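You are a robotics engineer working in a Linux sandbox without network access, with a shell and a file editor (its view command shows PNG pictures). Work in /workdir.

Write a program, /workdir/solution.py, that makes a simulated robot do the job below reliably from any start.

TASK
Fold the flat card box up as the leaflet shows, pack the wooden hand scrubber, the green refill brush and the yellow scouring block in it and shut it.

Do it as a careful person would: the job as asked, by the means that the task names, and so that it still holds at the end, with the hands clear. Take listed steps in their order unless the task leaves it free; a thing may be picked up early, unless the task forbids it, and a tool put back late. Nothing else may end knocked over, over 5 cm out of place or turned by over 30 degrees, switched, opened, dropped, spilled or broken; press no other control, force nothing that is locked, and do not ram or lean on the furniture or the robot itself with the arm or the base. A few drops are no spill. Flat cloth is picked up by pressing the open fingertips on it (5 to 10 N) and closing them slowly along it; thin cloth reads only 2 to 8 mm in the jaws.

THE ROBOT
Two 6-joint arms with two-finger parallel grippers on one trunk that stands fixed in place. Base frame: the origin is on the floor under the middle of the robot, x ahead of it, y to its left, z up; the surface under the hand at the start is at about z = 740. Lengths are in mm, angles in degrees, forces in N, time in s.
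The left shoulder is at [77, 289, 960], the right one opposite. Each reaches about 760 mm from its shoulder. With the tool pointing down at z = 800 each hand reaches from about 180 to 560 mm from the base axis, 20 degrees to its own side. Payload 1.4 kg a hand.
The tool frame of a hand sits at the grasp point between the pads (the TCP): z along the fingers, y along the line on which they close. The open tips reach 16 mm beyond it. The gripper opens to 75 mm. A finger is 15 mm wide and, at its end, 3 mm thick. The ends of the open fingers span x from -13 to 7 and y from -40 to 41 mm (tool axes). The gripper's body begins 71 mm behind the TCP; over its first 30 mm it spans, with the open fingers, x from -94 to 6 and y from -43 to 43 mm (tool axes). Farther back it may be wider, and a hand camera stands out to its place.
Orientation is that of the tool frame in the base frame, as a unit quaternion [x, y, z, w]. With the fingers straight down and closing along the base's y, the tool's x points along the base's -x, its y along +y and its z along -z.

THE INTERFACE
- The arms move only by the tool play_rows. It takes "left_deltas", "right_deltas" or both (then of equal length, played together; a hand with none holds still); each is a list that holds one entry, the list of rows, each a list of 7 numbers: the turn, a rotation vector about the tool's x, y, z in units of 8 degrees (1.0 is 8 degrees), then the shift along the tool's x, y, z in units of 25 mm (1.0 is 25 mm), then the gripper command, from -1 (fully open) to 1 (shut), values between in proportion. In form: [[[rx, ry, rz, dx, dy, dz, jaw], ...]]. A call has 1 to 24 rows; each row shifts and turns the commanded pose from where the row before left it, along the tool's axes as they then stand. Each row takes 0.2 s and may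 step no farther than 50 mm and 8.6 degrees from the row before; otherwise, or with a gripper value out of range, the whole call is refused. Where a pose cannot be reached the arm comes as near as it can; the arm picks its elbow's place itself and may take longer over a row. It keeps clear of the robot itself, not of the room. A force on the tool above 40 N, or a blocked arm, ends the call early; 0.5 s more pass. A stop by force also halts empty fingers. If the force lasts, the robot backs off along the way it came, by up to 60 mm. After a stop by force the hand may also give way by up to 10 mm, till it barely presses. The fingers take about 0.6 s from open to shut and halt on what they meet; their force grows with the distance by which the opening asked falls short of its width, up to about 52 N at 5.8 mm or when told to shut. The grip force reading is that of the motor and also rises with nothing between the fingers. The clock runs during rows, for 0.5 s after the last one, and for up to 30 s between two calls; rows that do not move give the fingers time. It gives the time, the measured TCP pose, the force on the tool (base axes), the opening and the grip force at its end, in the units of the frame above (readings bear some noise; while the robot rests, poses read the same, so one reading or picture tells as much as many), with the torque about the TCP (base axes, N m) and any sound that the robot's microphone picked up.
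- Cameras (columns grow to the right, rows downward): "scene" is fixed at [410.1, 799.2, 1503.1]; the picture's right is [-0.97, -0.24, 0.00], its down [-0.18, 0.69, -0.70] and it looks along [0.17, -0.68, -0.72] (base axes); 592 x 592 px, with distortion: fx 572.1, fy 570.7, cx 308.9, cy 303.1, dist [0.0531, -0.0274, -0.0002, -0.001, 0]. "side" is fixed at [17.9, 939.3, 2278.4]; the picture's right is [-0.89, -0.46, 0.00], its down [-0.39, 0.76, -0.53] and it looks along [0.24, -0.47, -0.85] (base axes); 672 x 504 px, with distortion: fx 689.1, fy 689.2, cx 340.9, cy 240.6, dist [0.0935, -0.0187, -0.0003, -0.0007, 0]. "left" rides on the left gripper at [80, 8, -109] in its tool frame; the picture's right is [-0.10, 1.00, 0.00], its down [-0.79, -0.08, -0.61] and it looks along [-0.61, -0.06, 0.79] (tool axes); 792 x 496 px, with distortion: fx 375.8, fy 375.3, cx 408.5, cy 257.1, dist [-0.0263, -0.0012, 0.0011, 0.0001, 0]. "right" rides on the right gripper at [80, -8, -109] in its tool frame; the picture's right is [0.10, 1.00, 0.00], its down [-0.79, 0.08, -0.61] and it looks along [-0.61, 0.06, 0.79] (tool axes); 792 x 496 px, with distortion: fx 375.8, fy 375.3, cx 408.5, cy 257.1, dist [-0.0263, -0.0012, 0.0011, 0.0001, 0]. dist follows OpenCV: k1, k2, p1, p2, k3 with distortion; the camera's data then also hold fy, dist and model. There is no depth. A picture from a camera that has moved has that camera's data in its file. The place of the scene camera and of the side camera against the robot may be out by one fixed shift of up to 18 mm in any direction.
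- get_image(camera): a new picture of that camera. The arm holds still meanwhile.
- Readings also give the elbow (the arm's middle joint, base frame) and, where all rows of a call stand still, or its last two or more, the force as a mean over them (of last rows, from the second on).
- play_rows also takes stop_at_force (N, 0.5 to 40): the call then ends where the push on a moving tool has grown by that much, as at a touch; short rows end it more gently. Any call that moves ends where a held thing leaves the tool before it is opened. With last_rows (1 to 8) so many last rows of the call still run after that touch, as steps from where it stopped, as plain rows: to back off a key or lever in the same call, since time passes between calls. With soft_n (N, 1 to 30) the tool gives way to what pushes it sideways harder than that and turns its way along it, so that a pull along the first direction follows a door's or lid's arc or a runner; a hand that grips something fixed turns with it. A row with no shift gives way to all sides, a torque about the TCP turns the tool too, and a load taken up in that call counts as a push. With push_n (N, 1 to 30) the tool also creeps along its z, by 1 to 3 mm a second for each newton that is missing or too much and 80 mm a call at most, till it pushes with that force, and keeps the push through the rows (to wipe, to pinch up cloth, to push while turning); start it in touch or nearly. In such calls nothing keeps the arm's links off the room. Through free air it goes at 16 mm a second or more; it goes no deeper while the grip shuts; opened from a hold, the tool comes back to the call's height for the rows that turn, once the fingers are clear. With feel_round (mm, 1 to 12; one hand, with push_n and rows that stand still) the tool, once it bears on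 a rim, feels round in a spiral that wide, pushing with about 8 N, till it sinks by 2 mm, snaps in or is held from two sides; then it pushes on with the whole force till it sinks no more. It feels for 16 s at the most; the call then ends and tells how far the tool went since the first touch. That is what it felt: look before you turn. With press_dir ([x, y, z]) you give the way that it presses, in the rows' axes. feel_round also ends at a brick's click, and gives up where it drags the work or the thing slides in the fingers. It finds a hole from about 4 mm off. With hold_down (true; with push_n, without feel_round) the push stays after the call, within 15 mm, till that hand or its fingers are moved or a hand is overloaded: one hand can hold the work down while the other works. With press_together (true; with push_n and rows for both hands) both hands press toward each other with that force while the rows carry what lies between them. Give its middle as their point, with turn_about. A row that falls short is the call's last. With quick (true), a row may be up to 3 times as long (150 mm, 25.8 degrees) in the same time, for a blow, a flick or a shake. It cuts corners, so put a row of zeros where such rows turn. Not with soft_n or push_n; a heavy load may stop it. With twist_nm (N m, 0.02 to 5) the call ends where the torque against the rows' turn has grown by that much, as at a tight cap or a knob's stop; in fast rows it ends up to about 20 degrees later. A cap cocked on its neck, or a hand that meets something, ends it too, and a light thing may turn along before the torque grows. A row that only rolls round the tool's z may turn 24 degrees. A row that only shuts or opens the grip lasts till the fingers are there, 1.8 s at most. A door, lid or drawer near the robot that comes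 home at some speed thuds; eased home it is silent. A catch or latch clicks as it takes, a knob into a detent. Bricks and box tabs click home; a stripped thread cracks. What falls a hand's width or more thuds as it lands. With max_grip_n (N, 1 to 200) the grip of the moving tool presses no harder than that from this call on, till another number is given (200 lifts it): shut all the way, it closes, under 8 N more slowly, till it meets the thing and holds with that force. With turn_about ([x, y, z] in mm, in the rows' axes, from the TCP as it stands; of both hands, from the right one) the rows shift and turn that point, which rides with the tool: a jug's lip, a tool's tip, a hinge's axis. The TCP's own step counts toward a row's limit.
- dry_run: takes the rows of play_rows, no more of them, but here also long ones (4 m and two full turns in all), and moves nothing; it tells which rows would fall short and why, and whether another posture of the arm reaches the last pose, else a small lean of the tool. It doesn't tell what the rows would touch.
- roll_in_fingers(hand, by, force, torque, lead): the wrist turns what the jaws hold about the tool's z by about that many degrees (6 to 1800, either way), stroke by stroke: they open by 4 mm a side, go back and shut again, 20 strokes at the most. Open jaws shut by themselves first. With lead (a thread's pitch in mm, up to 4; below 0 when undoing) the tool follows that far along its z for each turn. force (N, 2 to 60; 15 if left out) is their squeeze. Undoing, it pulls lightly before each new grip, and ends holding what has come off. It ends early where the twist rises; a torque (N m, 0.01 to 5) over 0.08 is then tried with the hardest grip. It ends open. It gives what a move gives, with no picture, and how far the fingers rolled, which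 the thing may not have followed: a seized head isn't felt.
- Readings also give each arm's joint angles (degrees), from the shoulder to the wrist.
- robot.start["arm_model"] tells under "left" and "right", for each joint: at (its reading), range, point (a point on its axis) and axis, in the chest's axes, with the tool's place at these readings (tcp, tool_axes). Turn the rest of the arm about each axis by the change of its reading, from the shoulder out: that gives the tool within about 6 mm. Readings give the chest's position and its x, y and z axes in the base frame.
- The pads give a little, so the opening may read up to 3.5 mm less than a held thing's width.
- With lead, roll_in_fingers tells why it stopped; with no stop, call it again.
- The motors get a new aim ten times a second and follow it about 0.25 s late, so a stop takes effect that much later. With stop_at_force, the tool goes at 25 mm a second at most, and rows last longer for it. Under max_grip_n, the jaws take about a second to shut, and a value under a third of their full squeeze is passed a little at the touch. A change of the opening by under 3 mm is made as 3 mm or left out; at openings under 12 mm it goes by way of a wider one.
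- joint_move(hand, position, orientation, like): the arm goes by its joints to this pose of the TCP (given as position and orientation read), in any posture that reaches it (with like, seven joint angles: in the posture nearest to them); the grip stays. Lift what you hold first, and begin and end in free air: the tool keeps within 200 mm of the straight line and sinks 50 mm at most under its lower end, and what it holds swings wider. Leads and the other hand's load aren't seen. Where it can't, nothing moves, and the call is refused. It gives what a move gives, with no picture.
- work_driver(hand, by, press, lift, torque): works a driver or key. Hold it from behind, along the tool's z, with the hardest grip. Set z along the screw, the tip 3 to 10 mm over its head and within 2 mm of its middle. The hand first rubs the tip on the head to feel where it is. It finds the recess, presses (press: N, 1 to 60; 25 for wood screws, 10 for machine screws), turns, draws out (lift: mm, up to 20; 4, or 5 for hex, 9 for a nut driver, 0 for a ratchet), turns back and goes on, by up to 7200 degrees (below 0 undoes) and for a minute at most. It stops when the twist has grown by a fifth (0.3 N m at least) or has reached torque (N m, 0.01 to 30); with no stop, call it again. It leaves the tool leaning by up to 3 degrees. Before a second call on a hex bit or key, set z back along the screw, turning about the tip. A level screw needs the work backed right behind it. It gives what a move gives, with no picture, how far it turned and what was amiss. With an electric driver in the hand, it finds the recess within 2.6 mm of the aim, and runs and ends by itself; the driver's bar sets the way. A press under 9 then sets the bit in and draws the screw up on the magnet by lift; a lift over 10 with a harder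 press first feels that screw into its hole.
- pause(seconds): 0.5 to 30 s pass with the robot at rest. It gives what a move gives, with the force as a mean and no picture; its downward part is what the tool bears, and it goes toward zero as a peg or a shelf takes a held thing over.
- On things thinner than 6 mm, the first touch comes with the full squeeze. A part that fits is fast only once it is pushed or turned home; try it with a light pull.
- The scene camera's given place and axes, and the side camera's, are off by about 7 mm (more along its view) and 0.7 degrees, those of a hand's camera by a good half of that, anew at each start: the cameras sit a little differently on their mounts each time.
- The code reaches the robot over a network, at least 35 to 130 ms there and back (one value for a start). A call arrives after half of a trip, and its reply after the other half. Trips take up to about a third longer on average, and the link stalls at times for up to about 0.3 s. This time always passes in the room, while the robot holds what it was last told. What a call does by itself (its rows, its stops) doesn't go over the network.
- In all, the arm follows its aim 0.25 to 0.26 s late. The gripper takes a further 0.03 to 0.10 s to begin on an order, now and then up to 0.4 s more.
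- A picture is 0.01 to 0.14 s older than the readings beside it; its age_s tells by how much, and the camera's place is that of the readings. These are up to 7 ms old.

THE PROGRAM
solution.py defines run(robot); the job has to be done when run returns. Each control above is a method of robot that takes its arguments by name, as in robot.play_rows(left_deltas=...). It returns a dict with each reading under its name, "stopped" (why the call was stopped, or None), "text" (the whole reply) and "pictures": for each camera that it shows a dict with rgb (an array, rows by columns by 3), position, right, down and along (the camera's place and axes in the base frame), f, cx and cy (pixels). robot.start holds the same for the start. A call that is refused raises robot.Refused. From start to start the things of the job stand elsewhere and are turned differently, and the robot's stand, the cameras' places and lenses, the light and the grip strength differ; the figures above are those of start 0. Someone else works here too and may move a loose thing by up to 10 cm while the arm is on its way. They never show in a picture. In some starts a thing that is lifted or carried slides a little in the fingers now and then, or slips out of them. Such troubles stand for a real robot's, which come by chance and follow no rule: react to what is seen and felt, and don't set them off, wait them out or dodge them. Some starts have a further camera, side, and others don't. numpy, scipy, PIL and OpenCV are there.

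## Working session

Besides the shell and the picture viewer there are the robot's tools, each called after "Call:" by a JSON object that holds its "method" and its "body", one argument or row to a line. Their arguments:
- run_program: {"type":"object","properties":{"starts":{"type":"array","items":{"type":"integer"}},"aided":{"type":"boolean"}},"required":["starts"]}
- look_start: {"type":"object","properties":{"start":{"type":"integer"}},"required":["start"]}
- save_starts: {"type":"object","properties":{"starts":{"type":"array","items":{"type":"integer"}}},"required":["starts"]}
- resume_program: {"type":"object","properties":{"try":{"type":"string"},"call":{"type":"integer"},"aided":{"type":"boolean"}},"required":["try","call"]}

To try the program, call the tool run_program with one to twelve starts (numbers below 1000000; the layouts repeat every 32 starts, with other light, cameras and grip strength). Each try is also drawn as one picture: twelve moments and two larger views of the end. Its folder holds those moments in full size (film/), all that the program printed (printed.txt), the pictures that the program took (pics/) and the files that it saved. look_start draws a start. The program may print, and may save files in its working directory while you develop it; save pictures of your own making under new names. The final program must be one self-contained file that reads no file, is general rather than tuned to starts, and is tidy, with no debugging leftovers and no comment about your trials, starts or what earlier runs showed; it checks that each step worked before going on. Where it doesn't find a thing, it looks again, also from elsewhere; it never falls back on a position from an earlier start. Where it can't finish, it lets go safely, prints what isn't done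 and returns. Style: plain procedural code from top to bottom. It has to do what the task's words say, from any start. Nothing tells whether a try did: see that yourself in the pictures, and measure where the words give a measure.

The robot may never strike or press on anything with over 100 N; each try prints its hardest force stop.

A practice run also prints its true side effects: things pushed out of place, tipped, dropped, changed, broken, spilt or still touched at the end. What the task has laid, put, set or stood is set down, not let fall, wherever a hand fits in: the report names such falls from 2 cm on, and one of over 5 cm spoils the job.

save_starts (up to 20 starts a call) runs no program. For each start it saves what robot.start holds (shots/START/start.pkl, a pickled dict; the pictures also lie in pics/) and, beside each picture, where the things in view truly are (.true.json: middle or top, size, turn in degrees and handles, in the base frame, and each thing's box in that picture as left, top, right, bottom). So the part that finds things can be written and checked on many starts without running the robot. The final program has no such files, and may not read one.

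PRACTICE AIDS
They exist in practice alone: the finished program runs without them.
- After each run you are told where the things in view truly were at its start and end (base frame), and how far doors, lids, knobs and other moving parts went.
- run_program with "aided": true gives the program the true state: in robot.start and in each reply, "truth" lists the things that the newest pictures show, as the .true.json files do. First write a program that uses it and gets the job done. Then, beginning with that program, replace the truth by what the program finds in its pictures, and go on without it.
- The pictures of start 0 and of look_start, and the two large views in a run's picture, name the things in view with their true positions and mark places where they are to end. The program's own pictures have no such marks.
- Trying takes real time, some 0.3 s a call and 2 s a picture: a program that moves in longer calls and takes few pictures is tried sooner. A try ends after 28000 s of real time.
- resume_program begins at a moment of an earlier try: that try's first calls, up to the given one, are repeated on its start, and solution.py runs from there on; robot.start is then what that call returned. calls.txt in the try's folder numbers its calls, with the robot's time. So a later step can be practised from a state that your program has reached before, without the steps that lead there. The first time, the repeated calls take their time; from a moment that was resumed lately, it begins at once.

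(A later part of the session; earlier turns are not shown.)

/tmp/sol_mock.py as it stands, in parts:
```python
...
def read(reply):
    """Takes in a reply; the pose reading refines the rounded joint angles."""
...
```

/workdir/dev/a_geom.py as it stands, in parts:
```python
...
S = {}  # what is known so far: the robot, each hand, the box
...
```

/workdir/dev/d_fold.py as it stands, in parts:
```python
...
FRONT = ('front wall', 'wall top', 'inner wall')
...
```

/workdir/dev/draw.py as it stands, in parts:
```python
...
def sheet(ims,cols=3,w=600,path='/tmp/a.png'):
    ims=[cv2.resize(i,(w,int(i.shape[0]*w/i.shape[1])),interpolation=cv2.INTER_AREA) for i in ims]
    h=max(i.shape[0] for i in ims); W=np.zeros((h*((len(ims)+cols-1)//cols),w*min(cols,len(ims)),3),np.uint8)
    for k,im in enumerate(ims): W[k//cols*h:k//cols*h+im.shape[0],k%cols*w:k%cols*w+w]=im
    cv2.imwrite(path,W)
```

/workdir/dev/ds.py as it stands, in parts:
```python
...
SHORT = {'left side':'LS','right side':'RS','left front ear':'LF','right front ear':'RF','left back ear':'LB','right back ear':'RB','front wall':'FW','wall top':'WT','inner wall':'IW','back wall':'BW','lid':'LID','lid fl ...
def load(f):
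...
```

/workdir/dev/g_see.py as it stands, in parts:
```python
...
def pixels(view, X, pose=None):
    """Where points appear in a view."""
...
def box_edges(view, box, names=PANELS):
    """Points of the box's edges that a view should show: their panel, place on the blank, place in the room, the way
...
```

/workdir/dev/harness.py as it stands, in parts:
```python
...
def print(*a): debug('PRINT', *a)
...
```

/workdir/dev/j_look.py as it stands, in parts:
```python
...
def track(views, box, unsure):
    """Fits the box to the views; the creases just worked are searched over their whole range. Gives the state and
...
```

```bash
cd /workdir/dev; cat d_fold.py | sed -n 330,620p
```

```text
def fold_front(name, _, h, P, spot, end):
    """Raises the front wall, rolls the inner wall over it and seats the tabs. A wall that has sprung back half rolled
    is stood up again by the outer finger."""
    out, begin = outward(name), roll_begin()
    hold(OTHER[h], spot, (1 + more_push()) * out)
    approach(h, roll_start(P, begin)[0], 70, ROLL[begin, 5])
    start, = roll_start(P, begin)
    S['unsure'] = [(FRONT, FRONT_STATES)]
    if face('inner wall', S['box'], 50.7)[2] < TABLE + 9 and not begin:
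        a = np.linspace(0, 22, 13)
        pry(h, name, P, face('inner wall', state(dict.fromkeys(FRONT, a)), 50.7, P[3]), np.interp(a, [2, 10], [10, 8]))
        go(h, stand_off(h, start, 50), gap=0)
    go(h, start, exact=True)
    go(h, roll_poses(P, begin), step=5)
    force = 2
    for k in range(begin, end):
        steps = k + np.arange(1, 7) / 6
        poses, gaps = roll_poses(P, steps), roll_state(steps)[3]
        if k < 4:
            servo(h, poses, gaps, most=9)
        else:
            # The wall is only just kept upright: pressed inward, it would swing the ears into the inner wall's way.
            inward = -np.outer(np.interp(steps, [4, 6, 8], [3, .5, 3.5]), out)
            force = push(h, poses, np.tile(-UP, (6, 1)), min(force, 5) if k == 9 else force, gaps, 17, beside=inward)
            for _ in range(2):
                if (true_pose(h) - poses[-1])[2, 3] > 4 and force < 17:
                    force = push(h, poses[-1:], -UP[None], force, most=17, beside=inward[-1:])
        show('k%d %.0fN gap %.0f' % (k + 1, force, opening(h)), h, TIP, h if k in ROLL_SHOWS else None)
    if end == ROLLED:
        seat_tabs(h, pusher(name, face(name, state({name: 90}), 11, P[3], -5), 0, P[1], P[2], 0))
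    else:
        ease_off(h, roll_poses(P, np.linspace(end, 2.5, 10)), [0])
        back_off(h, 60)
        S['box'].update(zip(FRONT, (48, 10, 5)))
    let_go(OTHER[h])


def unload(h):
    follow(h, joints(h, true_pose(h)[None]))


def strip(h, foot, grip):
    """Squeezes the two walls together at their foot, then draws the inner one down in a light grip."""
    q = joints(h, foot)
    for gap in (27, 21, 27):
        above = (true_pose(h) - foot)[2, 3]
        if above > 6:
            follow(h, [q] * 3, [gap], load_for(h, q, -min(above / 2, 9) * UP))
            show('down %d' % gap, h)
    unload(h)
    set_gap(h, 0)
    show('squeezed gap %.1f' % opening(h), h, TIP, h)
    if opening(h) < 5:
        raise Setback('the inner wall is not between the fingers')
    set_gap(h, 0, grip)
    q = joints(h, true_pose(h))
    for force in (10, 16, 22):
        if S['clicks'] < 2:
            follow(h, [q] * 3, load=load_for(h, q, -force * UP))
            show('strip %d gap %.1f grip %.0f' % (force, opening(h), S['reply'][h + '_gripper_force']), h, TIP, h)


def seat_tabs(h, foot):
    """Strips the inner wall down till its tabs are heard to click into their slots."""
    for grip in (10, 14, 7, 12):
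        try:
            strip(h, foot, grip)
        except Setback as setback:
            print(setback)
        unload(h)
        if S['clicks'] >= 2:
            S['box'].update(SEATED, **dict.fromkeys(SIDES, 90))
            S.update(seated=True, unsure=[], loose=set())
        if S['seated'] or opening(h) < 5:
            break
        set_gap(h, 16)
        go(h, shift(3 * UP) @ foot, step=5, exact=True)
    set_gap(h, 30)
    back_off(h, 65)


# ---------------------------------------------------------------- moving a panel, or the box, in a pinch

def pinch_poses(name, boxes, P):
    """The fingers on both faces of a panel. The parameters: the tips' distance from its crease, their place along
    the crease, the tool's lean along it, and which way round the hand is."""
    return (plane(name, boxes) @ shift(vec(P[..., 0], P[..., 1], 0)) @ rz(P[..., 2] - 90) @ rx(90)
            @ rz(180 * (P[..., 3] > 0)) @ shift(-TIP))


def plan_pinch(h, name, changes, radius=30, room=45, lean=55):
    boxes = stages(changes, np.r_[0, np.linspace(0, len(changes), 3 * len(changes) + 1)])
    gaps = np.r_[40, np.full(3 * len(changes) + 1, 3)]
    P, value = plan_stroke(h, lambda P: pinch_poses(name, boxes, P), gaps, boxes, (radius, -room, -lean, -1),
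                           (radius, room, lean, 1), lambda P: (P[:, 1] / 150)**2 + (P[:, 2] / 120)**2, [name])
    return value, h, name, P


def lead(h, name, P, changes):
    """Pinches a panel, takes it through these changes of the box and lets it go."""
    approach(h, pinch_poses(name, S['box'], P), 55, 40)
    go(h, pinch_poses(name, S['box'], P), exact=True)
    set_gap(h, 0)
    for change in changes:
        ends = pinch_poses(name, stages([change], [0, 1]), P)
        n = int(max(norm((ends[1] - ends[0])[:3, 3]) / 9, norm(turn_of(inv(ends[0]) @ ends[1])) / 3.5)) + 2
        boxes = stages([change], np.arange(1, n + 1) / n)
        for part in np.array_split(np.arange(n), n // 8 + 1):
            if opening(h) < 1:
                raise Setback(f'the {name} is not between the fingers')
            servo(h, pinch_poses(name, boxes, P)[part], most=6, down=2.5, gain=.6)
            S['box'] = {key: values[part[-1]] for key, values in boxes.items()}
    show('led', h)
    unload(h)
    set_gap(h, 30)
    back_off(h, 55)


def standing_sides():
    return [name for name in SIDES if S['box'][name] > 55]


def plan_carry(changes, hands=HANDS):
    return max((plan_pinch(h, name, changes) for h in hands for name in standing_sides()), key=first)


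def carry(changes, h, name, P):
    park(OTHER[h])
    lead(h, name, P, changes)


def plan_upright(h, name, goal):
    return plan_pinch(h, name, [{name: goal}])


def set_upright(name, goal, *how):
    """Folding its ears leaves a side leaning outward."""
    S['unsure'] = [([name], ANGLES[14:25])]
    carry([{name: goal}], *how)


def placed(places):
    return state(dict(zip(PLACE, np.moveaxis(places, -1, 0))))


def route_to(goal):
    """The changes by which the box slides to this place, on a curve that keeps it clear."""
    start = np.array([S['box'][key] for key in PLACE])
    way = np.r_[goal[:2] - start[:2], wrap(goal[2] - start[2])]

    def places(bulge, n):
        t = np.arange(1, n + 1)[:, None] / n
        return start + t * way + sind(180 * t) * bulge[..., None, :]

    def score(bulge):
        room = np.minimum(box_room(placed(places(bulge, 12))), 18)
        return room.min(1) + room.mean(1) - norm(bulge) / 25

    bulge, _ = search(score, (-120, -120, -30), (120, 160, 30))
    debug('  route', start, goal, bulge, box_room(placed(places(bulge, 12))).round())
    return [dict(zip(PLACE, place)) for place in places(bulge, 4 if norm(bulge) > 15 or abs(way[2]) > 40 else 2)]


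def best_place(homes, turns, judge, value):
    """The place near a home that is judged best, or None if none beats the present one's value. The first home is
    preferred."""
    box, best, unit = S['box'], None, np.array([1, 2, .5])
    for rank, home in enumerate(homes):
        places = home + np.mgrid[-60:141:20, -60:201:20, -turns:turns + 1:8].reshape(3, -1).T
        places = places[box_room(placed(places)) > 12]
        for _ in range(10):
            if value > GOOD - .6 * rank or not len(places):
                break
            place = places[norm((places - home) / unit).argmin()]
            places = places[norm((places - place) / unit) > 30]
            S['box'] = placed(place)
            judged, S['box'] = judge(), box
            debug('  place', place, round(judged, 2))
            if judged > value + .1:
                best, value = place, judged
    return best


def drag(goal):
    """Presses the open fingertips on the flat blank and slides it, without turning it."""
    way = (goal - blank_pose()[:3, 3]) * [1, 1, 0]
    t = np.linspace(0, 1, int(norm(way) / 30) + 2)[:, None]

    def poses(P):
        return shift(t * way) @ blank_pose() @ shift(vec(P[..., 0], P[..., 1], CARD)) @ rz(P[..., 2]) @ DOWN @ shift(-TIP)

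    P, value, h = max([(*plan_stroke(h, poses, 75, None, (-45, -40, -180), (45, 120, 180),
                                     lambda P: (norm(P[:, :2] - [0, 40]) / 150)**2), h) for h in HANDS], key=second)
    debug('  drag', h, way, P, round(value, 2))
    if value < POOR:
        raise Setback('no hand can move the box from where it is')
    park(OTHER[h])
    approach(h, poses(P)[0], 70, 75)
    path, force = poses(P), -12 * UP
    go(h, backed(path[0], 5), exact=True)
    go(h, path[0], step=2, force=force)
    for T in [*path[1:], path[-1]]:
        q = line(h, T, 5)
        follow(h, q, load=load_for(h, q, force))
        force = force + .1 * (T - true_pose(h))[:3, 3] * [1, 1, 0]
    slid = true_pose(h) - path[0]
    S['box'].update(x=S['box']['x'] + slid[0, 3], y=S['box']['y'] + slid[1, 3])
    go(h, true_pose(h))
    back_off(h, 70)
    look()


def relocate(homes, judge, value):
    """Slides the box to where the next stroke can be made: by a side wall, with a new grip where one won't do."""
    if not standing_sides():
        goal = best_place([(470, max(S['box']['y'], 130), S['box']['yaw'])], 0, judge, value)
        return goal is not None and drag(goal)
    goal = best_place(homes, 24, judge, value)
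    changes = [] if goal is None else route_to(goal)
    while changes:
        plans = []
        for n in range(len(changes), 0, -1):
            plans.append((*plan_carry(changes[:n]), n))
            if plans[-1][0] > GOOD:
                break
        value, h, name, P, n = max(plans, key=first)
        debug('  carry', h, name, P, n, round(value, 2))
        if value < POOR:
            raise Setback('no hand can move the box from where it is')
        carry(changes[:n], h, name, P)
        changes = changes[n:]
        look()


# ---------------------------------------------------------------- the back wall and the lid's flap

TIPPING = [{'tip': 92, 'back wall': 92}, {'tip': 38, 'back wall': 38}]
TIPPED = np.array([(tip * a, a) for tip in (0, 1) for a in ANGLES[:15]])  # the tray or the lid may be the one to lie
LID_UNSURE = [([name], ANGLES[:25]) for name in ('back wall', 'lid', 'lid flap')]
CREASING = [{'back wall': 45, 'lid': 25}, {'lid': 58}, {'back wall': 38, 'lid': 15, 'lid flap': 95}]
CREASED = {'back wall': 39, 'lid': 30, 'lid flap': 45}


def plan_tipping(h, *_):
    return plan_carry(TIPPING, [h])


def tip_tray(_, __, *how):
    """Folds the back wall by tipping the tray onto it; the lid stays flat on the table for its wings' sake."""
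    S['unsure'] = [(['tip', 'back wall'], TIPPED)]
    carry(TIPPING, *how)


def plan_lowering(h, *_):
    """The tray is laid down only where the lid can be shut."""
    value, *how = plan_carry([{'tip': 0}], [h])
    if value > POOR:
        box, S['box'] = S['box'], state({'tip': 0, **CREASED})
        value, S['box'] = min(value, max(plan_shut(h)[0] for h in HANDS)), box
    return value, *how


def lower_tray(_, __, *how):
    S['unsure'] = [(['tip'], np.array([0, S['box']['tip']]))]
    carry([{'tip': 0}], *how)


def plan_flap(h, name, _):
    value, _, _, P = plan_pinch(h, name, CREASING, 18, 30, 40)
    boxes = stages(CREASING, np.arange(0, 3.1, .5))
    work = swept_balls(h, pinch_poses(name, boxes, P), 20)
    spot, held = plan_hold(OTHER[h], work, boxes, (-50, -40), (50, 30)) if value > POOR else (None, 0)
    return value + held, h, P, spot


def fold_flap(name, _, h, P, spot):
    """Creases lid and flap only so far that the flap will press on the inner wall and keep the lid shut."""
    hold(OTHER[h], spot)
    S['unsure'] = LID_UNSURE
    lead(h, name, P, CREASING + [{'back wall': 45, 'lid': 25, 'lid flap': 50}])
    S['box'].update(CREASED)
    let_go(OTHER[h])
```

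```bash
cd /workdir/dev; cat k_main.py j_look.py f_shut.py
```

```text
# ---------------------------------------------------------------- the job

def withdraw():
    """Takes the load off both hands, frees the fingers and backs them off."""
    for h in sorted(HANDS, key=lambda h: 'holds' in S[h]):
        S[h].pop('holds', None)
        try:
            unload(h)
            if opening(h) > 1:
                set_gap(h, min(opening(h) + 20, 75))
            if apply(true_pose(h), TIP)[2] < TABLE + 110 or clearance(h, S[h]['q'], opening(h)) < 30:
                back_off(h, 70)
        except Setback as setback:
            print(setback)


def work(names, plan, act, goal, homes, done):
    """Works on these creases till done(name, tries) holds for each, looking after every stroke. Where the arms
    can't do any of them as the box lies, it is moved toward a home; a crease that springs back is bent farther."""
    tries, attempts, goals = dict.fromkeys(names, 0), dict.fromkeys(names, 0), dict.fromkeys(names, goal)

    def choose():
        plans = []
        for name in left:
            plans += [(*plan(h, name, goals[name]), name) for h in HANDS]
            if max(plans, key=first)[0] > GOOD:
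                break
        return max(plans, key=first)

    for _ in range(2 * len(names) + 8):
        left = sorted((name for name in names if not done(name, tries[name])), key=attempts.get)
        if not left:
            return
        name, S['attempt'] = left[0], attempts[left[0]]
        try:
            value, *how, name = choose()
            if value < GOOD:
                debug('  in place', name, round(value, 2))
                relocate(homes, lambda: choose()[0], value)
                value, *how, name = choose()
            if value < POOR:
                raise Setback(f'the {name} is out of reach')
            debug('==', name, goals[name], *[a for a in how if np.size(a) < 9], round(value, 2))
            S['attempt'] = attempts[name]
            act(name, goals[name], *how)
            tries[name] += 1
            look()
            if goal > 100 and S['box'][name] > 60:
                goals[name] = min(goals[name] + 6, 168)
        except Setback as setback:
            print(setback)
            withdraw()
            look()
        attempts[name] += 1
    if not all(done(name, tries[name]) for name in left):
        raise Setback(f'the {" and the ".join(left)} could not be folded')


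def reaches(angle):
    """The test that a crease has got so far; one that springs back each time is let off a little."""
    return lambda name, tries: S['box'][name] > angle - 4 * min(max(tries - 1, 0), 3)


def pack_all():
    """Takes the things in turn, the handiest first. After a setback the box is looked for, and brought back if it has
    been moved."""
    attempts = dict.fromkeys(ITEMS, 0)
    for _ in range(20):
        name = min(attempts, key=lambda name: attempts[name] - 3 * in_box(S[name]) + 1.5 * (best_grasp(name, S[name])[0] < GOOD))
        S['attempt'] = attempts[name]
        attempts[name] += 1
        try:
            if pack_next(name):
                del attempts[name]
        except Setback as setback:
            print(setback)
            withdraw()
            look()
            if max(plan_shut(h)[0] for h in HANDS) < GOOD:
                work(['lid'], plan_shut, lambda *_: None, 0, LID_HOME, lambda _, tries: tries)
        if not attempts:
            return
    raise Setback(f'the {" and the ".join(attempts)} could not be packed')


EAR_HOME, FRONT_HOME, TIP_HOME = [(405, 100, -95)], [(380, 100, 0)], [(390, 110, -35)]  # where both arms work best
WING_HOME, LID_HOME = [(290, 110, -100), (530, 220, 90)], [(390, 110, -8)]
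STEPS = [
    ('folding the sides up', lambda: work(SIDES, plan_side, fold_side, 151, EAR_HOME, reaches(78))),
    ('folding the ears in', lambda: work(EARS, plan_ear, fold_ear, 160, EAR_HOME, reaches(72))),
    ('setting the sides upright', lambda: work(SIDES, plan_upright, set_upright, 93, EAR_HOME, lambda name, tries: tries or S['box'][name] > 83)),
    ('rolling the front wall', lambda: work(['front wall'], plan_front, fold_front, 0, FRONT_HOME, lambda *_: S['seated'])),
    ('folding the back wall', lambda: work(['back wall'], plan_tipping, tip_tray, 0, TIP_HOME, lambda *_: S['box']['tip'] > 20)),
    ('folding the wings in', lambda: work(WINGS, plan_side, fold_side, 160, WING_HOME, reaches(86))),
    ('laying the tray down', lambda: work(['base'], plan_lowering, lower_tray, 0, LID_HOME, lambda *_: not S['box']['tip'])),
    ('folding the flap in', lambda: work(['lid flap'], plan_flap, fold_flap, 0, LID_HOME, reaches(28))),
    ('packing', pack_all),
    ('shutting the lid', lambda: work(['lid'], plan_shut, shut_lid, 0, LID_HOME, reaches(82)))]


def run(robot):
    done = 0
    try:
        start_up(robot)
        for _, step in STEPS:
            step()
            done += 1
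    except Setback as setback:
        print(f'{setback}. Not done:', ', '.join(name for name, _ in STEPS[done:]))
        withdraw()
    for h in HANDS:
        park(h)


# ---------------------------------------------------------------- keeping track of the box

ANGLES = np.arange(0, 113, 4)
LOOKS = [(-10, 30, 0, 340), (-30, 15, 50, 400), (10, 40, -50, 400)]


def track(views, box, unsure):
    """Fits the box to the views; the creases just worked are searched over their whole range. Gives the state and
    the share of its silhouette that was found."""
    place = dict(x=12, y=12, yaw=5)
    box = fit_box(views, box, place, reaches=(20, 14, 10, 7))[0]
    for names, angles in unsure:
        box = scan_angles(views, box, names, angles)
    loose = {name: 5 for name in sorted(S['loose']) if box[name] != 0}
    box, _, _, found = fit_box(views, box, {**place, **loose}, reaches=(10, 7, 5, 4, 4))
    if box['tip']:
        box['tip'] = box['back wall'] = (box['tip'] + box['back wall']) / 2
    return box, sum(f.sum() for f in found) / (sum(len(f) for f in found) + 1)


def look():
    """Finds the box anew with both hands' cameras, from other places if need be."""
    S['loose'].update(name for names, _ in S['unsure'] for name in names)
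    shown = [(S['box'], S['loose'] | {'base'})]
    shown += [(with_angles(S['box'], names, angle), names) for names, angles in S['unsure'] for angle in angles[[0, -1]]]
    points = np.vstack([apply(T, RIM[name]) for box, names in shown for name, T in panel_poses(box).items() if name in names])
    every = [([name], ANGLES) for name in PANELS if name in S['loose']]
    for wanted in LOOKS:
        left = viewpoint('left', points, wanted)
        right = viewpoint('right', points, wanted, arm_balls('left', left, 75))
        travel('right', right, 0)
        travel('left', left, 0)
        views = [take_view(h) for h in HANDS]
        debug_views(views, True)
        box, share = track(views, S['box'], S['unsure'])
        if share < .7:
            moved = locate_box(views, S['box'], 125, 40)
            box, share = max((box, share), track(views, moved, S['unsure']), key=second)
        if share < .55:
            box, share = max((box, share), track(views, box, S['unsure'] + every), key=second)
        debug_box('look %.2f' % share, box)
        if share > .55:
            S.update(box=box, unsure=[])
            return
    raise Setback('the box is not to be seen as it should be')


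def approach(h, T, distance, gap):
    """Goes to within this distance of a pose and makes sure from there that the box is where it was."""
    travel(h, joints(h, stand_off(h, T, distance)), gap)
    view = take_view(h)
    box, _, _, (found,) = fit_box([view], S['box'], dict(x=4, y=4, yaw=2))
    debug_views([view], None)
    debug_box('glance %s %d/%d' % (h, found.sum(), len(found)), box, False)
    if len(found) > 25 and found.mean() < .3 or norm((blank_pose(box) - blank_pose())[:3, 3]) > 12:
        raise Setback('the box has moved')
    S['box'] = box


# ---------------------------------------------------------------- shutting the lid

ASTRIDE = 56  # opening with one fingertip on the lid and one behind the back wall
SHUTTING = [{'back wall': 90, 'lid': 45}, {'lid': 62}, {'lid flap': 80}, {'lid': 64, 'lid flap': 106}, {'lid': 76},
            {'lid': 90, 'lid flap': 90}]


def astride_poses(P, k):
    """The parameters: lean along the crease, which finger, place along the crease."""
    box = stages(SHUTTING, k)
    tilt = np.degrees(np.arccos(np.clip((1 + 50 * sind(box['lid'])) / (ASTRIDE + 1.2), 0, 1)))
    tilt = np.where(np.asarray(k) < 2, np.interp(k, [0, 2], [55, 38]), tilt)
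    return pusher('lid', face('lid', box, 50, P[..., 2], .5), tilt, P[..., 0], P[..., 1], -ASTRIDE / 2 - 1.2)


def tuck_poses(P, k):
    """The parameters: lean along the crease, which way round the hand is, place along the crease, tilt."""
    points = face('lid flap', stages(SHUTTING, k), 28, P[..., 2], np.interp(k, [2, 4], [1, 2.4]))
    return pusher('lid', points, P[..., 3], P[..., 0], P[..., 1], 0)


def plan_shut(h, *_):
    """This hand lowers the lid; the other one backs the front wall and then tucks the flap in."""
    k, late = np.array([0, 1, 2, 5.]), np.array([2, 3, 4, 5.])
    P, value = plan_stroke(h, lambda P: astride_poses(P, k), ASTRIDE, stages(SHUTTING, k), (-20, -1, -15), (20, 1, 15),
                           lambda P: (P[:, 0] / 40)**2 + (P[:, 2] / 60)**2)
    if value < POOR:
        return value, h
    work = swept_balls(h, astride_poses(P, k), ASTRIDE, -8 * outward('lid') - 5 * UP)
    Q, tuck = plan_stroke(OTHER[h], lambda Q: tuck_poses(Q, late), 0, stages(SHUTTING, late), (-30, -1, -15, -50),
                          (30, 1, 15, -20), lambda Q: (((Q - [0, 0, 0, -30]) / 60)**2).sum(1), other=work)
    spot, held = plan_hold(OTHER[h], work, stages(SHUTTING, [0, 1, 1.5, 2]), (-10, -86), (10, -86), (0, -86), height=0)
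    return value + tuck + held / 2, h, P, Q, spot


def press_lid(h, P, finger, ks, force, most):
    for k in ks:
        force = push(h, astride_poses(P, k), plane('lid', stages(SHUTTING, k))[:, :3, 2], force, most=most, point=finger)
        debug(' [k%.1f %.1fN]' % (k[-1], force), end='')
    show('lid', h, finger, OTHER[h])


def tuck_flap(h, P, Q, finger):
    """The other hand bends the flap in and takes the lid down with it, while this one backs the box."""
    g, out, start = OTHER[h], outward('lid'), tuck_poses(Q, 2)
    travel(g, joints(g, stand_off(g, start, 50)), 0)
    go(g, backed(start, 5), exact=True)
    force, (backing, _) = 0, split_load(h, S[h]['q'], S[h]['load'], finger)
    for k in np.linspace(2, 5, 37)[1:].reshape(-1, 3):
        slid = shift(out * (out @ (apply(true_pose(h), finger) - apply(astride_poses(P, k[0]), finger))))
        ways = -plane('lid', stages(SHUTTING, k))[:, :3, 0]
        before, force = force, push(g, slid @ tuck_poses(Q, k), ways, force, most=11)
        path = joints(h, astride_poses(P, k))
        backing = backing - (force - before) * (ways[-1] @ out) * out
        follow(h, path, load=load_for(h, path, backing, finger), tail=1)
        give = np.radians(jacobian(h, path[-1], finger)[:3] @ load_for(h, path[-1], np.eye(3), finger).T)
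        backing = backing + .5 * np.linalg.solve(give, lag(h, path[-1], finger))
        show('k%.2f %.1fN back %s' % (k[-1], force, blank_pose()[:3, :3].T @ backing), g, TIP, g if k[-1] in (3, 4, 5) else None)


def shut_lid(_, __, h, P, Q, spot):
    g, out = OTHER[h], outward('lid')
    finger = TIP - [0, (ASTRIDE / 2 + 1.2) * np.sign(P[1]), 0]
    hold(g, spot, force=14)
    behind = shift(-15 * plane('lid')[:3, 2])
    approach(h, behind @ astride_poses(P, 0), 40, ASTRIDE)
    S['unsure'] = LID_UNSURE
    go(h, behind @ astride_poses(P, 0), exact=True)
    go(h, astride_poses(P, 0), step=5)
    press_lid(h, P, finger, np.linspace(0, 2, 25)[1:].reshape(-1, 4), 1, 9)
    let_go(g)
    tuck_flap(h, P, Q, finger)
    path = joints(h, astride_poses(P, np.array([5.1, 5.2])))
    follow(h, path, load=load_for(h, path, -5 * UP - 2 * out, finger))
    go(g, shift(10 * UP - 10 * out) @ true_pose(g), step=4)
    go(g, shift(70 * UP) @ true_pose(g))
    press_lid(h, P, finger, np.linspace(5.2, 6, 9)[1:].reshape(-1, 2), 5, 12)
    back_off(h, 50)
    S['box'].update({'back wall': 89, 'lid': 91, 'lid flap': 88})
```

```bash
cd /workdir/dev; sed -n 125,195p ../runs/063_start17/log.txt | cut -c1-260; echo ======; sed -n 120,160p ../runs/063_start3/log.txt | cut -c1-260
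```

```text
  place [380 260   0] -1.33
  place [380 260  16] -3.36
  place [340 220 -24] -4.99
  place [340 240  16] -3.4
  place [340 260   0] -1.22
  place [420 260   0] -3.51
  place [380 280 -16] -1.36
  place [360 300   8] -1.43
  place [400 300   8] -1.67
  route [381.2 235.4 -70.8] [340 260   0] [-0.2 24.3 13.9] [68. 59. 52. 48. 38. 27. 22. 20. 20. 20. 20. 20.]
  carry left right side [30.  -0.2 -0.1 -0.5] 4 -0.0
  #37 glance left 72/87 at 382 232 -71 err [ 4.4 -1.6 -0.1]
 [0N 2.2] [0N 2.2] [1N 2.2] [0N 2.2] [1N 2.2] [1N 2.2]    led tip [99.8  0.2 31.8] F [5. 1. 0.]
  #38 look 0.94 at 340 261 1 err [4.  0.5 0.1] LS=92(88) RS=85 LF=87 RF=88(91) LB=87 RB=90
== front wall 0 right [13.7  5.2 -0.2 -2.5] 4 -1.21
  #39 glance left 51/55 at 339 261 0 err [ 3.   0.5 -0.5]
  ODD None None ['left hand out of reach, approached as far as the arm can: row 1 (row 1: the arm would meet the other arm; short by 7.0 mm and 1.0 degrees)']
  ODD None None ['right hand out of reach, approached as far as the arm can: row 1 (row 1: the arm would meet the other arm; short by 5.0 mm and 0.0 degrees)']
PRINT the right arm was held up
  #40 look 0.93 at 340 260 1 err [ 4.4 -0.3  0. ] LS=92(88) RS=85 LF=88 RF=90 LB=86 RB=90
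  in place front wall -1.21
  place [320 180 -16] -3.32
  place [380 260   0] -1.34
  place [380 260  16] -3.35
  place [340 220 -24] -4.99
  place [340 240  16] -3.37
  place [340 260   0] -1.21
  place [420 260   0] -3.51
  place [380 280 -16] -1.32
  place [360 300   8] -1.42
  place [400 300   8] -1.66
== front wall 0 right [13.8  4.7 -0.3 -2.2] 4 -1.21
  #41 glance left 41/43 at 339 260 1 err [ 2.6 -0.6  0.4]
    holds tip [-18.6  38.5   4.1] F [-3.  6. 28.]
  #42 glance right 72/73 at 338 261 1 err [2.4 0.6 0.4]
    table tip [  -5.6 -194.1    0.3] F [-1. -2.  8.]
    bears tip [  -5.7 -190.4   -0.6] F [ -5. -20.   2.]
    pried err [2.4 1.  0.3] LS=88 WT=13 IW=3 tip [  -5.5 -183.4   70.1] F [ 4.  5. -1.]
 [1N 0.0]    k1 2N gap 0 tip [  -2.  -169.9   31.3] F [ 2. -1. -2.]
 [2N 0.0]    k2 2N gap 0 err [1.7 1.9 0.5] LS=88 FW=10 WT=33 IW=14 r,off [13.6 -5.7] tip [  -3.3 -146.2   23.7] F [-3. -7.  2.]
 [3N 0.0]    k3 2N gap 0 tip [  -3.7 -118.7   59.8] F [ 0. -3. -4.]
 [1N 36.6]    k4 2N gap 37 tip [  0.4 -73.2  74.7] F [-1. -1.  3.]
  #45 look 0.73 at 337 258 0 err [-0.2 -0.   0.1] LS=89 RS=85 LF=94(90) RF=92 LB=90(88) RB=91 FW=44 WT=44(16) IW=67(6)
== front wall 0 right [  7.7  12.    0.2 -14.2] 10 -0.93
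  #46 glance left 29/46 at 336 261 -0 err [-0.7  2.6 -0.7]
    holds tip [ 8.  35.2  5.8] F [-0.  6. 26.]
  #47 glance right 13/28 at 343 258 2 err [5.7 0.1 1.3]
  ODD None stopped in row 7 (right hand): the held thing left the tool; the commanded pose is now the measured one []
    k7 5N gap 30 tip [-13.9 -62.2  48.6] F [-1. -6. 14.]
  ODD None stopped in row 7 (right hand): the held thing left the tool; the commanded pose is now the measured one []
    k8 8N gap 21 err [5.8 0.3 1.6] LF=92 LB=88 FW=90 WT=-12 IW=-2 r,off [-16.2  -0.3] tip [-15.8 -64.5  49.7] F [-1. -7. 19.]
    k9 14N gap 18 tip [-17.4 -65.5  48. ] F [ 2. -3. 25.]
    k10 15N gap 26 err [5.8 0.3 1.6] LB=88 FW=90 WT=7 IW=8 r,off [-14.6   4.1] tip [-17.5 -62.3  46.7] F [ 2. -3. 28.]
    down 27 tip [ -18.1 -103.9   24.2] F [-0. -3. 11.]
    down 21 tip [ -18.9 -104.    24.8] F [ 1. -6. 15.]
    down 27 tip [ -18.7 -104.3   22. ] F [ -2. -13.  14.]
    squeezed gap 3.0 err [6.  2.5 2.1] LF=90 LB=88 RB=88 FW=85 WT=10 IW=-1 tip [-17.1 -82.   48.4] F [1. 2. 2.]
PRINT the inner wall is not between the fingers
  ODD None stopped in row 5 (right hand): the held thing left the tool; the commanded pose is now the measured one []
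  #51 look 0.17 at 445 97 -27 err [ 110.1 -103.3   45.3] LS=109(69) RS=97(84) LF=96(89) RF=27(90) LB=89(79) RB=103(88) FW=75(42) WT=18(26) IW=91(4) BW=0(4)
  #52 look 0.35 at 319 200 18 err [-15.6  -1.1 450.4] LS=101(69) RS=77(84) LF=80(89) RF=48(90) LB=52(79) RB=51(88) FW=52(42) WT=35(26) IW=73(4) BW=0(4)
  #53 look 0.04 at 334 250 -1 err [ -1.   49.  430.3] LS=97(69) RS=93(84) LF=48(89) RF=100(90) LB=50(79) RB=85(88) FW=106(42) WT=56(26) IW=113(4) BW=0(4)
PRINT the box is not to be seen as it should be
  #54 look 0.17 at 430 105 -29 err [ 95.5 -96.1  43.1] LS=107(69) RS=91(84) LF=96(89) RF=21(90) LB=91(79) RB=105(88) FW=74(42) WT=42(26) IW=57(4) BW=0(4)
  #55 look 0.42 at 317 197 19 err [-17.7  -4.1 450.6] LS=81(69) RS=64(84) LF=0(89) RF=116(90) LB=30(79) RB=47(88) FW=49(42) WT=79(26) IW=43(4) BW=0(4)
  #56 look 0.08 at 207 167 -6 err [-127.5  -33.7   65.3] LS=112(69) RS=85 LF=28(89) RF=84(90) LB=4(79) RB=16(88) FW=53(42) WT=58(26) IW=39(4) BW=0(4)
PRINT the box is not to be seen as it should be. Not done: rolling the front wall, folding the back wall, folding the wings in, laying the tray down, folding the flap in, packing, shutting the lid
======
  #35 glance left 68/79 at 405 118 -95 err [-0.4  3.8  0.2]
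 [0N 2.2] [0N 2.2] [0N 2.2] [0N 2.2] [0N 2.2] [1N 2.2] [1N 2.2] [1N 2.2]    led tip [95.  -0.  30.9] F [-1.  0. -1.]
  #36 look 0.84 at 420 198 1 err [-2.6  5.2  0.6] LS=87 RS=94 LF=83 RF=90 LB=88(84) RB=95(92)
== front wall 0 right [12.5  5.2 -0.1 10.9] 4 -1.33
  #37 glance left 69/89 at 418 197 0 err [-4.   4.   0.3]
    holds tip [-7.9 32.2  3.3] F [-3.  2. 26.]
  #38 glance right 62/66 at 419 197 1 err [-3.1  4.4  0.6]
    table tip [  11.2 -192.6   -0.3] F [-5. -4.  6.]
    bears tip [   9.3 -188.5   -0.9] F [ -7. -16.   2.]
    pried err [-3.5  4.3  0.5] LB=84 RB=92 WT=8 tip [   7.8 -184.    67.2] F [6. 5. 0.]
 [2N 0.0]    k1 2N gap 0 tip [   9.4 -179.1   27.3] F [-1. -8. -1.]
 [3N 0.0]    k2 2N gap 0 err [-3.5  4.3  0.5] LB=84 RB=92 FW=15 WT=30 IW=12 r,off [12.2 -5. ] tip [  11.3 -143.6   27.7] F [-3. -6.  2.]
 [2N 0.0]    k3 2N gap 0 tip [   8.7 -118.3   52.9] F [ 0. -1. -5.]
 [1N 36.2]    k4 2N gap 36 tip [ 11.7 -71.4  74.8] F [-2. -2.  4.]
  #41 look 0.74 at 420 197 1 err [-2.9  4.1  0.7] LS=83(86) RS=95 LF=83 RF=91 LB=91(84) RB=94(92) FW=40(46) WT=54(13) IW=51(1)
  in place front wall -3.14
  place [380 120  -8] -0.24
  route [420.1 197.    0.7] [380 120  -8] [-0.2  0.3 -0.1] [63. 71. 66. 61. 56. 51. 46. 41. 32. 26. 20. 14.]
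  carry left left side [30.  -0.1  0.1 -0.5] 2 -0.0
  #42 glance left 37/64 at 421 197 0 err [-1.6  3.7  0.4]
 [1N 2.2] [2N 2.2]    led tip [-101.9    0.5   31.5] F [ 3. -2. -2.]
  #43 look 0.65 at 379 122 -8 err [-1.6  3.9  0.5] LS=81 RS=95(91) LF=83 RF=89 LB=91(84) RB=95(92) FW=43 WT=52(13) IW=54(1)
== front wall 0 right [ 8.  -0.1 -0.2 -0.1] 10 -0.25
  #44 glance left 52/80 at 378 123 -8 err [-3.   5.   0.4]
    holds tip [-17.8  58.2   4.8] F [-1.  5. 27.]
  #45 glance right 54/71 at 376 123 -8 err [-4.5  4.9 -0.1]
    k7 1N gap 31 tip [ -4.2 -76.7  35.1] F [ -3. -11.   7.]
    k8 1N gap 21 err [-4.4  5.6 -0.1] RS=91 LF=88 LB=84 RB=92 FW=80 WT=0 IW=-6 r,off [-28.8  -5.8] tip [ -4.1 -74.9  34.9] F [ -5. -10.   4.]
    k9 1N gap 17 tip [ -3.9 -73.4  34. ] F [ -5. -10.   3.]
    k10 8N gap 28 err [-4.5  5.7 -0.1] RS=91 LF=91 LB=84 RB=92 FW=90 WT=16 IW=6 r,off [-29.4   6.3] tip [ -2.6 -65.5  31.5] F [-0. -5. 14.]
    down 27 tip [  3.5 -70.1  30.2] F [-1.  3. 14.]
    down 21 tip [  2.5 -71.5  29.5] F [-3. -0. 20.]
    down 27 tip [  2.2 -70.9  29.3] F [-4. -4. 18.]
    squeezed gap 2.2 err [-4.6  5.7 -0.2] RS=91 LF=90 LB=84 RB=92 FW=90 WT=4 IW=-2 tip [  1.4 -77.7  34.2] F [ 3.  3. -1.]
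PRINT the inner wall is not between the fingers
  ODD None None ["left hand out of reach, approached as far as the arm can: row 14 (row 14: the arm would meet the robot's body; short by 3.0 mm and 2.0 degrees)"]
PRINT the left arm was held up
  ODD thud None []
      ['<lambda>', '<lambda>', 'work', 'withdraw', 'set_gap'] (array([ -6.1, -23.5, 137.9,  49.9,  50.4, -16. ]), [0.4, -0.5, -0.3]) (array([35.7,  7.1, 96.8, 59. , 74.2, 24.5]), [-0.9, -0.4, -0.9])
  ODD None None ["left hand out of reach, approached as far as the arm can: row 1 (row 1: the arm would meet the robot's body; short by 3.0 mm and 1.0 degrees)"]
PRINT the left arm was held up. Not done: rolling the front wall, folding the back wall, folding the wings in, laying the tray down, folding the flap in, packing, shutting the lid
```

```bash
cd /workdir/dev; cat g_see.py; cat ds.py vs.py off.py | head -80
```

```text
# ---------------------------------------------------------------- pictures

def camera_pose(picture):
    T = shift(picture['position'])
    T[:3, :3] = Rotation.from_matrix(np.transpose([picture[axis] for axis in ('right', 'down', 'along')])).as_matrix()
    return T


def pixels(view, X, pose=None):
    """Where points appear in a view."""
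    X = apply(inv(view['pose'] if pose is None else pose), X)
    x, y = np.moveaxis(np.clip(X[..., :2] / np.maximum(X[..., 2:], 1), -2, 2), -1, 0)
    k1, k2, p1, p2, k3 = view.get('dist', [0] * 5)
    r2 = np.minimum(x * x + y * y, 2)
    gain = 1 + r2 * (k1 + r2 * (k2 + r2 * k3))
    return vec(view['f'] * (x * gain + 2 * p1 * x * y + p2 * (r2 + 2 * x * x)) + view['cx'],
               view.get('fy', view['f']) * (y * gain + 2 * p2 * x * y + p1 * (r2 + 2 * y * y)) + view['cy'])


def sample(image, at):
    return map_coordinates(image, [at[..., 1], at[..., 0]], order=1)


def make_view(picture, pose):
    """Adds the brightness, two colour measures that shade leaves alone, and where no arm is in the way."""
    red, green, blue = np.moveaxis(np.log(cv2.GaussianBlur(picture['rgb'].astype(np.float32), (0, 0), .9) + 8), -1, 0)
    view = dict(picture, pose=pose, light=green.copy(), warm=red - green, tone=green - .45 * red - .55 * blue)
    view['open'] = np.pad(np.ones(np.array(red.shape) - 6, np.float32), 3)
    for h in HANDS:
        middles, radii = arm_balls(h, S[h]['q'], opening(h))
        for X, at, r in zip(apply(inv(pose), middles), pixels(view, middles), radii):
            if X[2] > r + 30 and norm(X[:2]) < 1.6 * X[2]:
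                cv2.circle(view['open'], at.astype(int).tolist(), int(view['f'] * (r + 6) / X[2]) + 2, 0, -1)
    return view


def take_picture(camera):
    reply = S['robot'].get_image(camera=camera)
    listen(reply)
    return reply['pictures'][camera]


def take_view(h):
    picture = take_picture(h)
    return dict(make_view(picture, true_pose(h) @ S[h]['mount']), hand=h, q=S[h]['q'])


def peak(strength, offsets):
    """For each row, the place and the height of its highest hump."""
    top = strength.max(1)
    weights = np.maximum(strength - .6 * top[:, None], 0) * (np.abs(offsets - offsets[strength.argmax(1), None]) < 3)
    return weights @ offsets / (weights.sum(1) + 1e-9), top


def robust_step(J, miss, scale, sigma, prior, spread):
    """The step that best takes out these misses and the priors' misses, heedless of outliers, with its covariance."""
    step = np.zeros(len(prior))
    for widen in (3, 2, 1.4, 1, 1, 1):
        weights = 1 / (1 + ((miss - J @ step) / (scale * widen))**2)**2 / sigma**2
        covariance = inv(J.T @ (J * weights[:, None]) + np.diag(spread**-2.))
        step = covariance @ (J.T @ (weights * miss) + prior / spread**2)
    return step, covariance


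# ---------------------------------------------------------------- finding the box in pictures

WIDE = (20, 14, 10, 7, 5, 4, 4)  # pixels searched for an edge, round by round


def panel_model(name):
    """The planes that bound a panel, and points with their directions along its rim."""
    corners = np.c_[PANELS[name][3], np.zeros(len(PANELS[name][3]))]
    planes, points, ways = [(0, 0, 1, -CARD), (0, 0, -1, 0)], [], []
    for a, b in zip(corners, np.roll(corners, -1, 0)):
        way = (b - a) / norm(b - a)
        planes.append((way[1], -way[0], 0, way[0] * a[1] - way[1] * a[0]))
        for X in a + np.arange(4, norm(b - a) - 3, 7)[:, None] * way:
            on_tab = X[1] < -187 and 33 < abs(X[0]) < 74
            if not on_tab:
                points.append(X)
                ways.append(way)
    return np.array(planes, float), np.array(points), np.array(ways)


MODELS = {name: panel_model(name) for name in PANELS}


def cast(eye, targets, poses):
    """How far along the way from the eye to each target the box is met (1 at the target), and its normal there."""
    depth, normals = np.full(len(targets), np.inf), np.zeros((len(targets), 3))
    for name, T in poses.items():
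        planes = MODELS[name][0] @ inv(T)
        rate = (targets - eye) @ planes[:, :3].T + 1e-9
        t = -(planes[:, :3] @ eye + planes[:, 3]) / rate
        enter = np.where(rate < 0, t, 0)
        near = enter.max(1)
        met = (near < np.where(rate > 0, t, np.inf).min(1)) & (near < depth)
        depth[met], normals[met] = near[met], planes[enter[met].argmax(1), :3]
    return depth, normals


def box_edges(view, box, names=PANELS):
    """Points of the box's edges that a view should show: their panel, place on the blank, place in the room, the way
    across the edge (outward on the silhouette), and whether they are on the silhouette."""
    poses, eye = panel_poses(box), view['pose'][:3, 3]
    rims = [(name, z) for name in names for z in (0, CARD / 2, CARD)]
    panel = np.concatenate([[list(PANELS).index(name)] * len(MODELS[name][1]) for name, _ in rims])
    flat = np.vstack([MODELS[name][1] + z * UP for name, z in rims])
    X = np.vstack([apply(poses[name], MODELS[name][1] + z * UP) for name, z in rims])
    across = np.cross(X - eye, np.vstack([MODELS[name][2] @ poses[name][:3, :3].T for name, _ in rims]))
    steep = norm(across) / norm(X - eye) > .25
    across /= norm(across)[:, None]
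    shown = steep & (sample(view['open'], pixels(view, X)) > .99)
    panel, flat, X, across = panel[shown], flat[shown], X[shown], across[shown]
    depth, normals = cast(eye, (X + np.multiply.outer([-4, -.4, .4, 4], across)).reshape(-1, 3), poses)
    met, normals = np.isfinite(depth).reshape(4, -1), normals.reshape(4, -1, 3)
    behind = (np.minimum(depth, 9).reshape(4, -1) - 1) * norm(X - eye)
    middle = flat[:, 2] == CARD / 2
    on_table = eye[0] + (X[:, 0] - eye[0]) * (eye[2] - TABLE) / np.maximum(eye[2] - X[:, 2], 1) > S['edge'] + 5
    outer = ~middle & on_table & (met[0] == met[1]) & (met[2] == met[3]) & (met[1] != met[2])
    inner = middle & met.all(0) & (np.abs(behind[1:3].min(0)) < 5) & ((normals[0] * normals[3]).sum(1) < .8)
    across[met[3]] *= -1
    return [part[outer | inner] for part in (panel, flat, X, across, outer)]


def edge_profiles(view, X, across, outer, reach):
    """The edges' pixels and normals, offsets along these, and how strong an edge there is at each (1 is plain)."""
    at = pixels(view, X)
    normal = pixels(view, X + across) - at
    normal /= norm(normal)[:, None]
    offsets = np.arange(-reach - 2, reach + 2.1, .5)
    grid = at[:, None] + offsets[:, None] * normal[:, None] + np.multiply.outer([-2, 0, 2], normal[:, None, ::-1] * [1, -1])
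    tone, light, free = (sample(view[key], grid).mean(0) for key in ('tone', 'light', 'open'))
    strength = np.where(outer[:, None], (tone[:, :-8] - tone[:, 8:]) / .06, np.abs(light[:, :-8] - light[:, 8:]) / .2)
    return at, normal, offsets[4:-4], strength * (np.minimum(free[:, :-8], free[:, 8:]) > .99)


def fit_box(views, box, spreads, camera_spread=(1.5, .3), reaches=(14, 10, 7, 5, 4, 4)):
    """Adjusts the named values of the box's state, each within its spread, and the cameras' poses to the pictures.
    Gives the state, the cameras' poses, the covariance and, for each view, which silhouette points were found."""
    keys, prior = list(spreads), np.array([box[key] for key in spreads], float)
    n, about = len(keys), np.array([0, 0, 150.])
    spread = np.r_[list(spreads.values()), np.tile(np.repeat(camera_spread, 3), len(views))]
    x = np.zeros(len(spread))
    for reach in reaches:
        varied = {**box, **dict(zip(keys, (prior + x[:n] + np.eye(n + 1, n, -1) * .1).T))}
        poses = np.stack([np.broadcast_to(T, (n + 1, 4, 4)) for T in panel_poses(varied).values()], 1)
        rows, found = [], []
        for i, view in enumerate(views):
            own = slice(n + 6 * i, n + 6 * i + 6)
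            cameras = [view['pose'] @ nudge(x[own] + step, about) for step in np.eye(7, 6, -1) * .1]
            view = dict(view, pose=cameras[0])
            panel, flat, X, across, outer = box_edges(view, {**box, **dict(zip(keys, prior + x[:n]))})
            at, normal, offsets, strength = edge_profiles(view, X, across, outer, reach)
            miss, top = peak(strength * (1 - .3 * (offsets / reach)**2), offsets)
            J = np.zeros((len(X), len(x)))
            moved = np.einsum('knij,nj->kni', poses[1:, panel, :3], np.c_[flat, np.ones(len(X))])
            J[:, :n] = ((pixels(view, moved) - at) * normal).sum(-1).T * 10
            J[:, own] = ((pixels(view, X, np.array(cameras[1:])) - at) * normal).sum(-1).T * 10
            rows.append((J[top > .5], miss[top > .5], np.where(outer, 1, 2.5)[top > .5]))
            found.append(((top > .5) & (np.abs(miss) < 2))[outer])
        J, miss, loose = join(*rows)
        step, covariance = robust_step(J, miss, max(reach / 3, 1.5) * np.sqrt(loose), 1.5 * loose, -x, spread)
        x += step
    cameras = [view['pose'] @ nudge(x[n + 6 * i:n + 6 * i + 6], about) for i, view in enumerate(views)]
    return {**box, **dict(zip(keys, prior + x[:n]))}, cameras, covariance, found


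def with_angles(box, names, angles):
    """The state with these creases at one angle, or at one each."""
    return {**box, **dict(zip(names, np.broadcast_to(angles, len(names))))}


def scan_angles(views, box, names, angles):
    """The state, of those with the creases at these angles, in which their panels' edges stand out best."""
    moving = [name for name, (parent, *_) in PANELS.items() if name in names or parent in names or 'tip' in names]
    scores = np.zeros(len(angles))
    for i, angle in enumerate(angles):
        for view in views:
            _, _, X, across, outer = box_edges(view, with_angles(box, names, angle), moving)
            scores[i] += (np.minimum(edge_profiles(view, X, across, outer, 3)[3].max(1, initial=0), 1.2) - .45).sum()
    return with_angles(box, names, angles[scores.argmax()])


def locate_box(views, box, shifts, turns):
    """The state, of those shifted and turned by so much, whose silhouette parts card from table best."""
    probes = []
    for view in views:
        eye, poses = view['pose'][:3, 3], panel_poses(box)
        X = apply(blank_pose(box), np.mgrid[-210:211:15, -250:381:15, 3:4].reshape(3, -1).T)
        met = np.isfinite(cast(eye, X, poses)[0]).reshape(29, -1).astype(np.uint8)
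        band = cv2.morphologyEx(met, cv2.MORPH_GRADIENT, np.ones((5, 5))).ravel() > 0
        probes.append((apply(inv(blank_pose(box)), X[band]), met.ravel()[band] * 2. - 1))

    def score(P):
        total = 0
        for view, (X, sign) in zip(views, probes):
            at = pixels(view, apply(blank_pose(dict(zip(PLACE, P.T))), X))
            tone, free = sample(view['tone'], at), sample(view['open'], at) * (sample(view['light'], at) > 3.7)
            level = (tone * free).sum(1, keepdims=True) / (free.sum(1, keepdims=True) + 1)
            total = total + (np.clip(tone - level, -.04, .04) * free) @ sign
        return total

    steps = np.arange(-shifts, shifts + 1, 25)
    grid = vec(*np.meshgrid(steps, steps, np.arange(-turns, turns + 1, 10))).reshape(-1, 3) + [box['x'], box['y'], box['yaw']]
    scores = np.concatenate([score(part) for part in np.array_split(grid, len(grid) // 500 + 1)])
    best, _ = max((search(score, P - [25, 25, 10], P + [25, 25, 10]) for P in grid[np.argsort(-scores)[:3]]), key=second)
    return {**box, 'x': best[0], 'y': best[1], 'yaw': wrap(best[2])}
exec(open('/workdir/dev/off.py').read())
import glob
SHORT = {'left side':'LS','right side':'RS','left front ear':'LF','right front ear':'RF','left back ear':'LB','right back ear':'RB','front wall':'FW','wall top':'WT','inner wall':'IW','back wall':'BW','lid':'LID','lid flap':'FL','left lid wing':'LW','right lid wing':'RW'}
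def load(f):
    d=pickle.load(open(f,'rb')); S.update(d['S']); S['clutter']=[]
    S['reply']={h+'_finger_gap':S[h]['gap'] for h in HANDS}
    V=[]
    for v in d['views']:
        v=dict(v,rgb=cv2.imdecode(v['png'],1)); V.append(make_view(v,v['pose']))
    now={n:d['truth']['flat card box '+n]['now'] for n in SHORT if 'flat card box '+n in d['truth']}
    return V,now,d
# vs.py RUN n n n ... : sheet of the pictures behind log marks (v###.pkl or s###*.png), with the tray's true place
import sys,glob,pickle,cv2,numpy as np
exec(open('/workdir/dev/draw.py').read())
d=glob.glob('/workdir/runs/'+sys.argv[1])[0]; ims=[]
for n in map(int,sys.argv[2:]):
    for f in glob.glob(d+'/s%03d_*.png'%n): im=cv2.imread(f); cv2.putText(im,f.split('/')[-1],(5,25),0,.9,(0,255,255),2); ims.append(im)
    for f in glob.glob(d+'/v%03d.pkl'%n):
        D=pickle.load(open(f,'rb')); t=D['truth'].get('grey order tray'); print(n,t and (t['centre'],t['yaw']))
        for v in D['views']: im=cv2.imdecode(v['png'],1)[...,::-1].copy(); cv2.putText(im,'#%d %s'%(n,v['hand']),(5,25),0,.9,(0,255,255),2); ims.append(im)
ims=[(255*(i/255.)**.75).astype(np.uint8) for i in ims]
sheet(ims,min(len(ims),3) if len(ims)!=4 else 2,520)
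import pickle,sys,time,builtins
debug=lambda *a,**k:builtins.print(*a,**k)
show=debug_reply=debug_views=debug_box=checkpoint=lambda *a,**k:None
exec(''.join(open('/workdir/dev/'+f).read() for f in open('/workdir/dev/parts.txt').read().split()+['draw.py']))
np.set_printoptions(suppress=True,precision=1,linewidth=200)
for h in HANDS: S[h]=dict(cal=np.zeros(12),q=np.array([-30,0,95,70,90,0.]),gap=0,load=np.zeros(6))
S.update(attempt=0,clutter=[],edge=0,clicks=0,loose=set(),unsure=[],reply={h+'_finger_gap':0 for h in HANDS})
FLAT={n:0. for n in PANELS if n!='base'}
S['box']=dict(x=400.,y=105.,yaw=-95.,tip=0.,**FLAT)
TRAY={**{n:90. for n in PANELS if 'side' in n or 'ear' in n},'front wall':90,'wall top':85,'inner wall':94}
```

```bash
cd /workdir/dev; cat draw.py; cat > f1.py <<'E'
exec(open('/workdir/dev/ds.py').read())
ims=[]
for run,n in (('063_start3',41),('063_start17',45)):
    V,now,d=load('/workdir/runs/%s/v%03d.pkl'%(run,n))
    box,share=track(V,S['box'],S['unsure'])
    print({SHORT[k]:round(box[k]) for k in FRONT},{SHORT[k]:round(now[k]) for k in FRONT},share)
    tb={**box,**now}
    for v in V:
        im=v['rgb'][...,::-1].copy()
        for b,c in ((tb,(0,255,0)),(box,(0,0,255))):
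            _,_,X,_,outer=box_edges(v,b,FRONT)
            for p in pixels(v,X): cv2.circle(im,p.round().astype(int).tolist(),1,c,-1)
        ims.append(im)
sheet(ims,2,792)
E
python3 f1.py
```

```text
def overlay(view,box,pose=None):
    v=dict(view,pose=view['pose'] if pose is None else pose)
    im=(255*(v['rgb'][...,::-1]/255.)**.75).astype(np.uint8); im[v['open']<.5]//=2; im=np.ascontiguousarray(im)
    _,_,X,ac,outer=box_edges(v,box)
    for p,o in zip(pixels(v,X),outer): cv2.circle(im,(int(p[0]*8),int(p[1]*8)),10,(0,0,255) if o else (255,255,0),-1,cv2.LINE_AA,3)
    return im
def sheet(ims,cols=3,w=600,path='/tmp/a.png'):
    ims=[cv2.resize(i,(w,int(i.shape[0]*w/i.shape[1])),interpolation=cv2.INTER_AREA) for i in ims]
    h=max(i.shape[0] for i in ims); W=np.zeros((h*((len(ims)+cols-1)//cols),w*min(cols,len(ims)),3),np.uint8)
    for k,im in enumerate(ims): W[k//cols*h:k//cols*h+im.shape[0],k%cols*w:k%cols*w+w]=im
    cv2.imwrite(path,W)
{'FW': 40, 'WT': 54, 'IW': 51} {'FW': 46, 'WT': 13, 'IW': 1} 0.742671009771987
{'FW': 44, 'WT': 44, 'IW': 67} {'FW': 45, 'WT': 16, 'IW': 6} 0.7272727272727273
```

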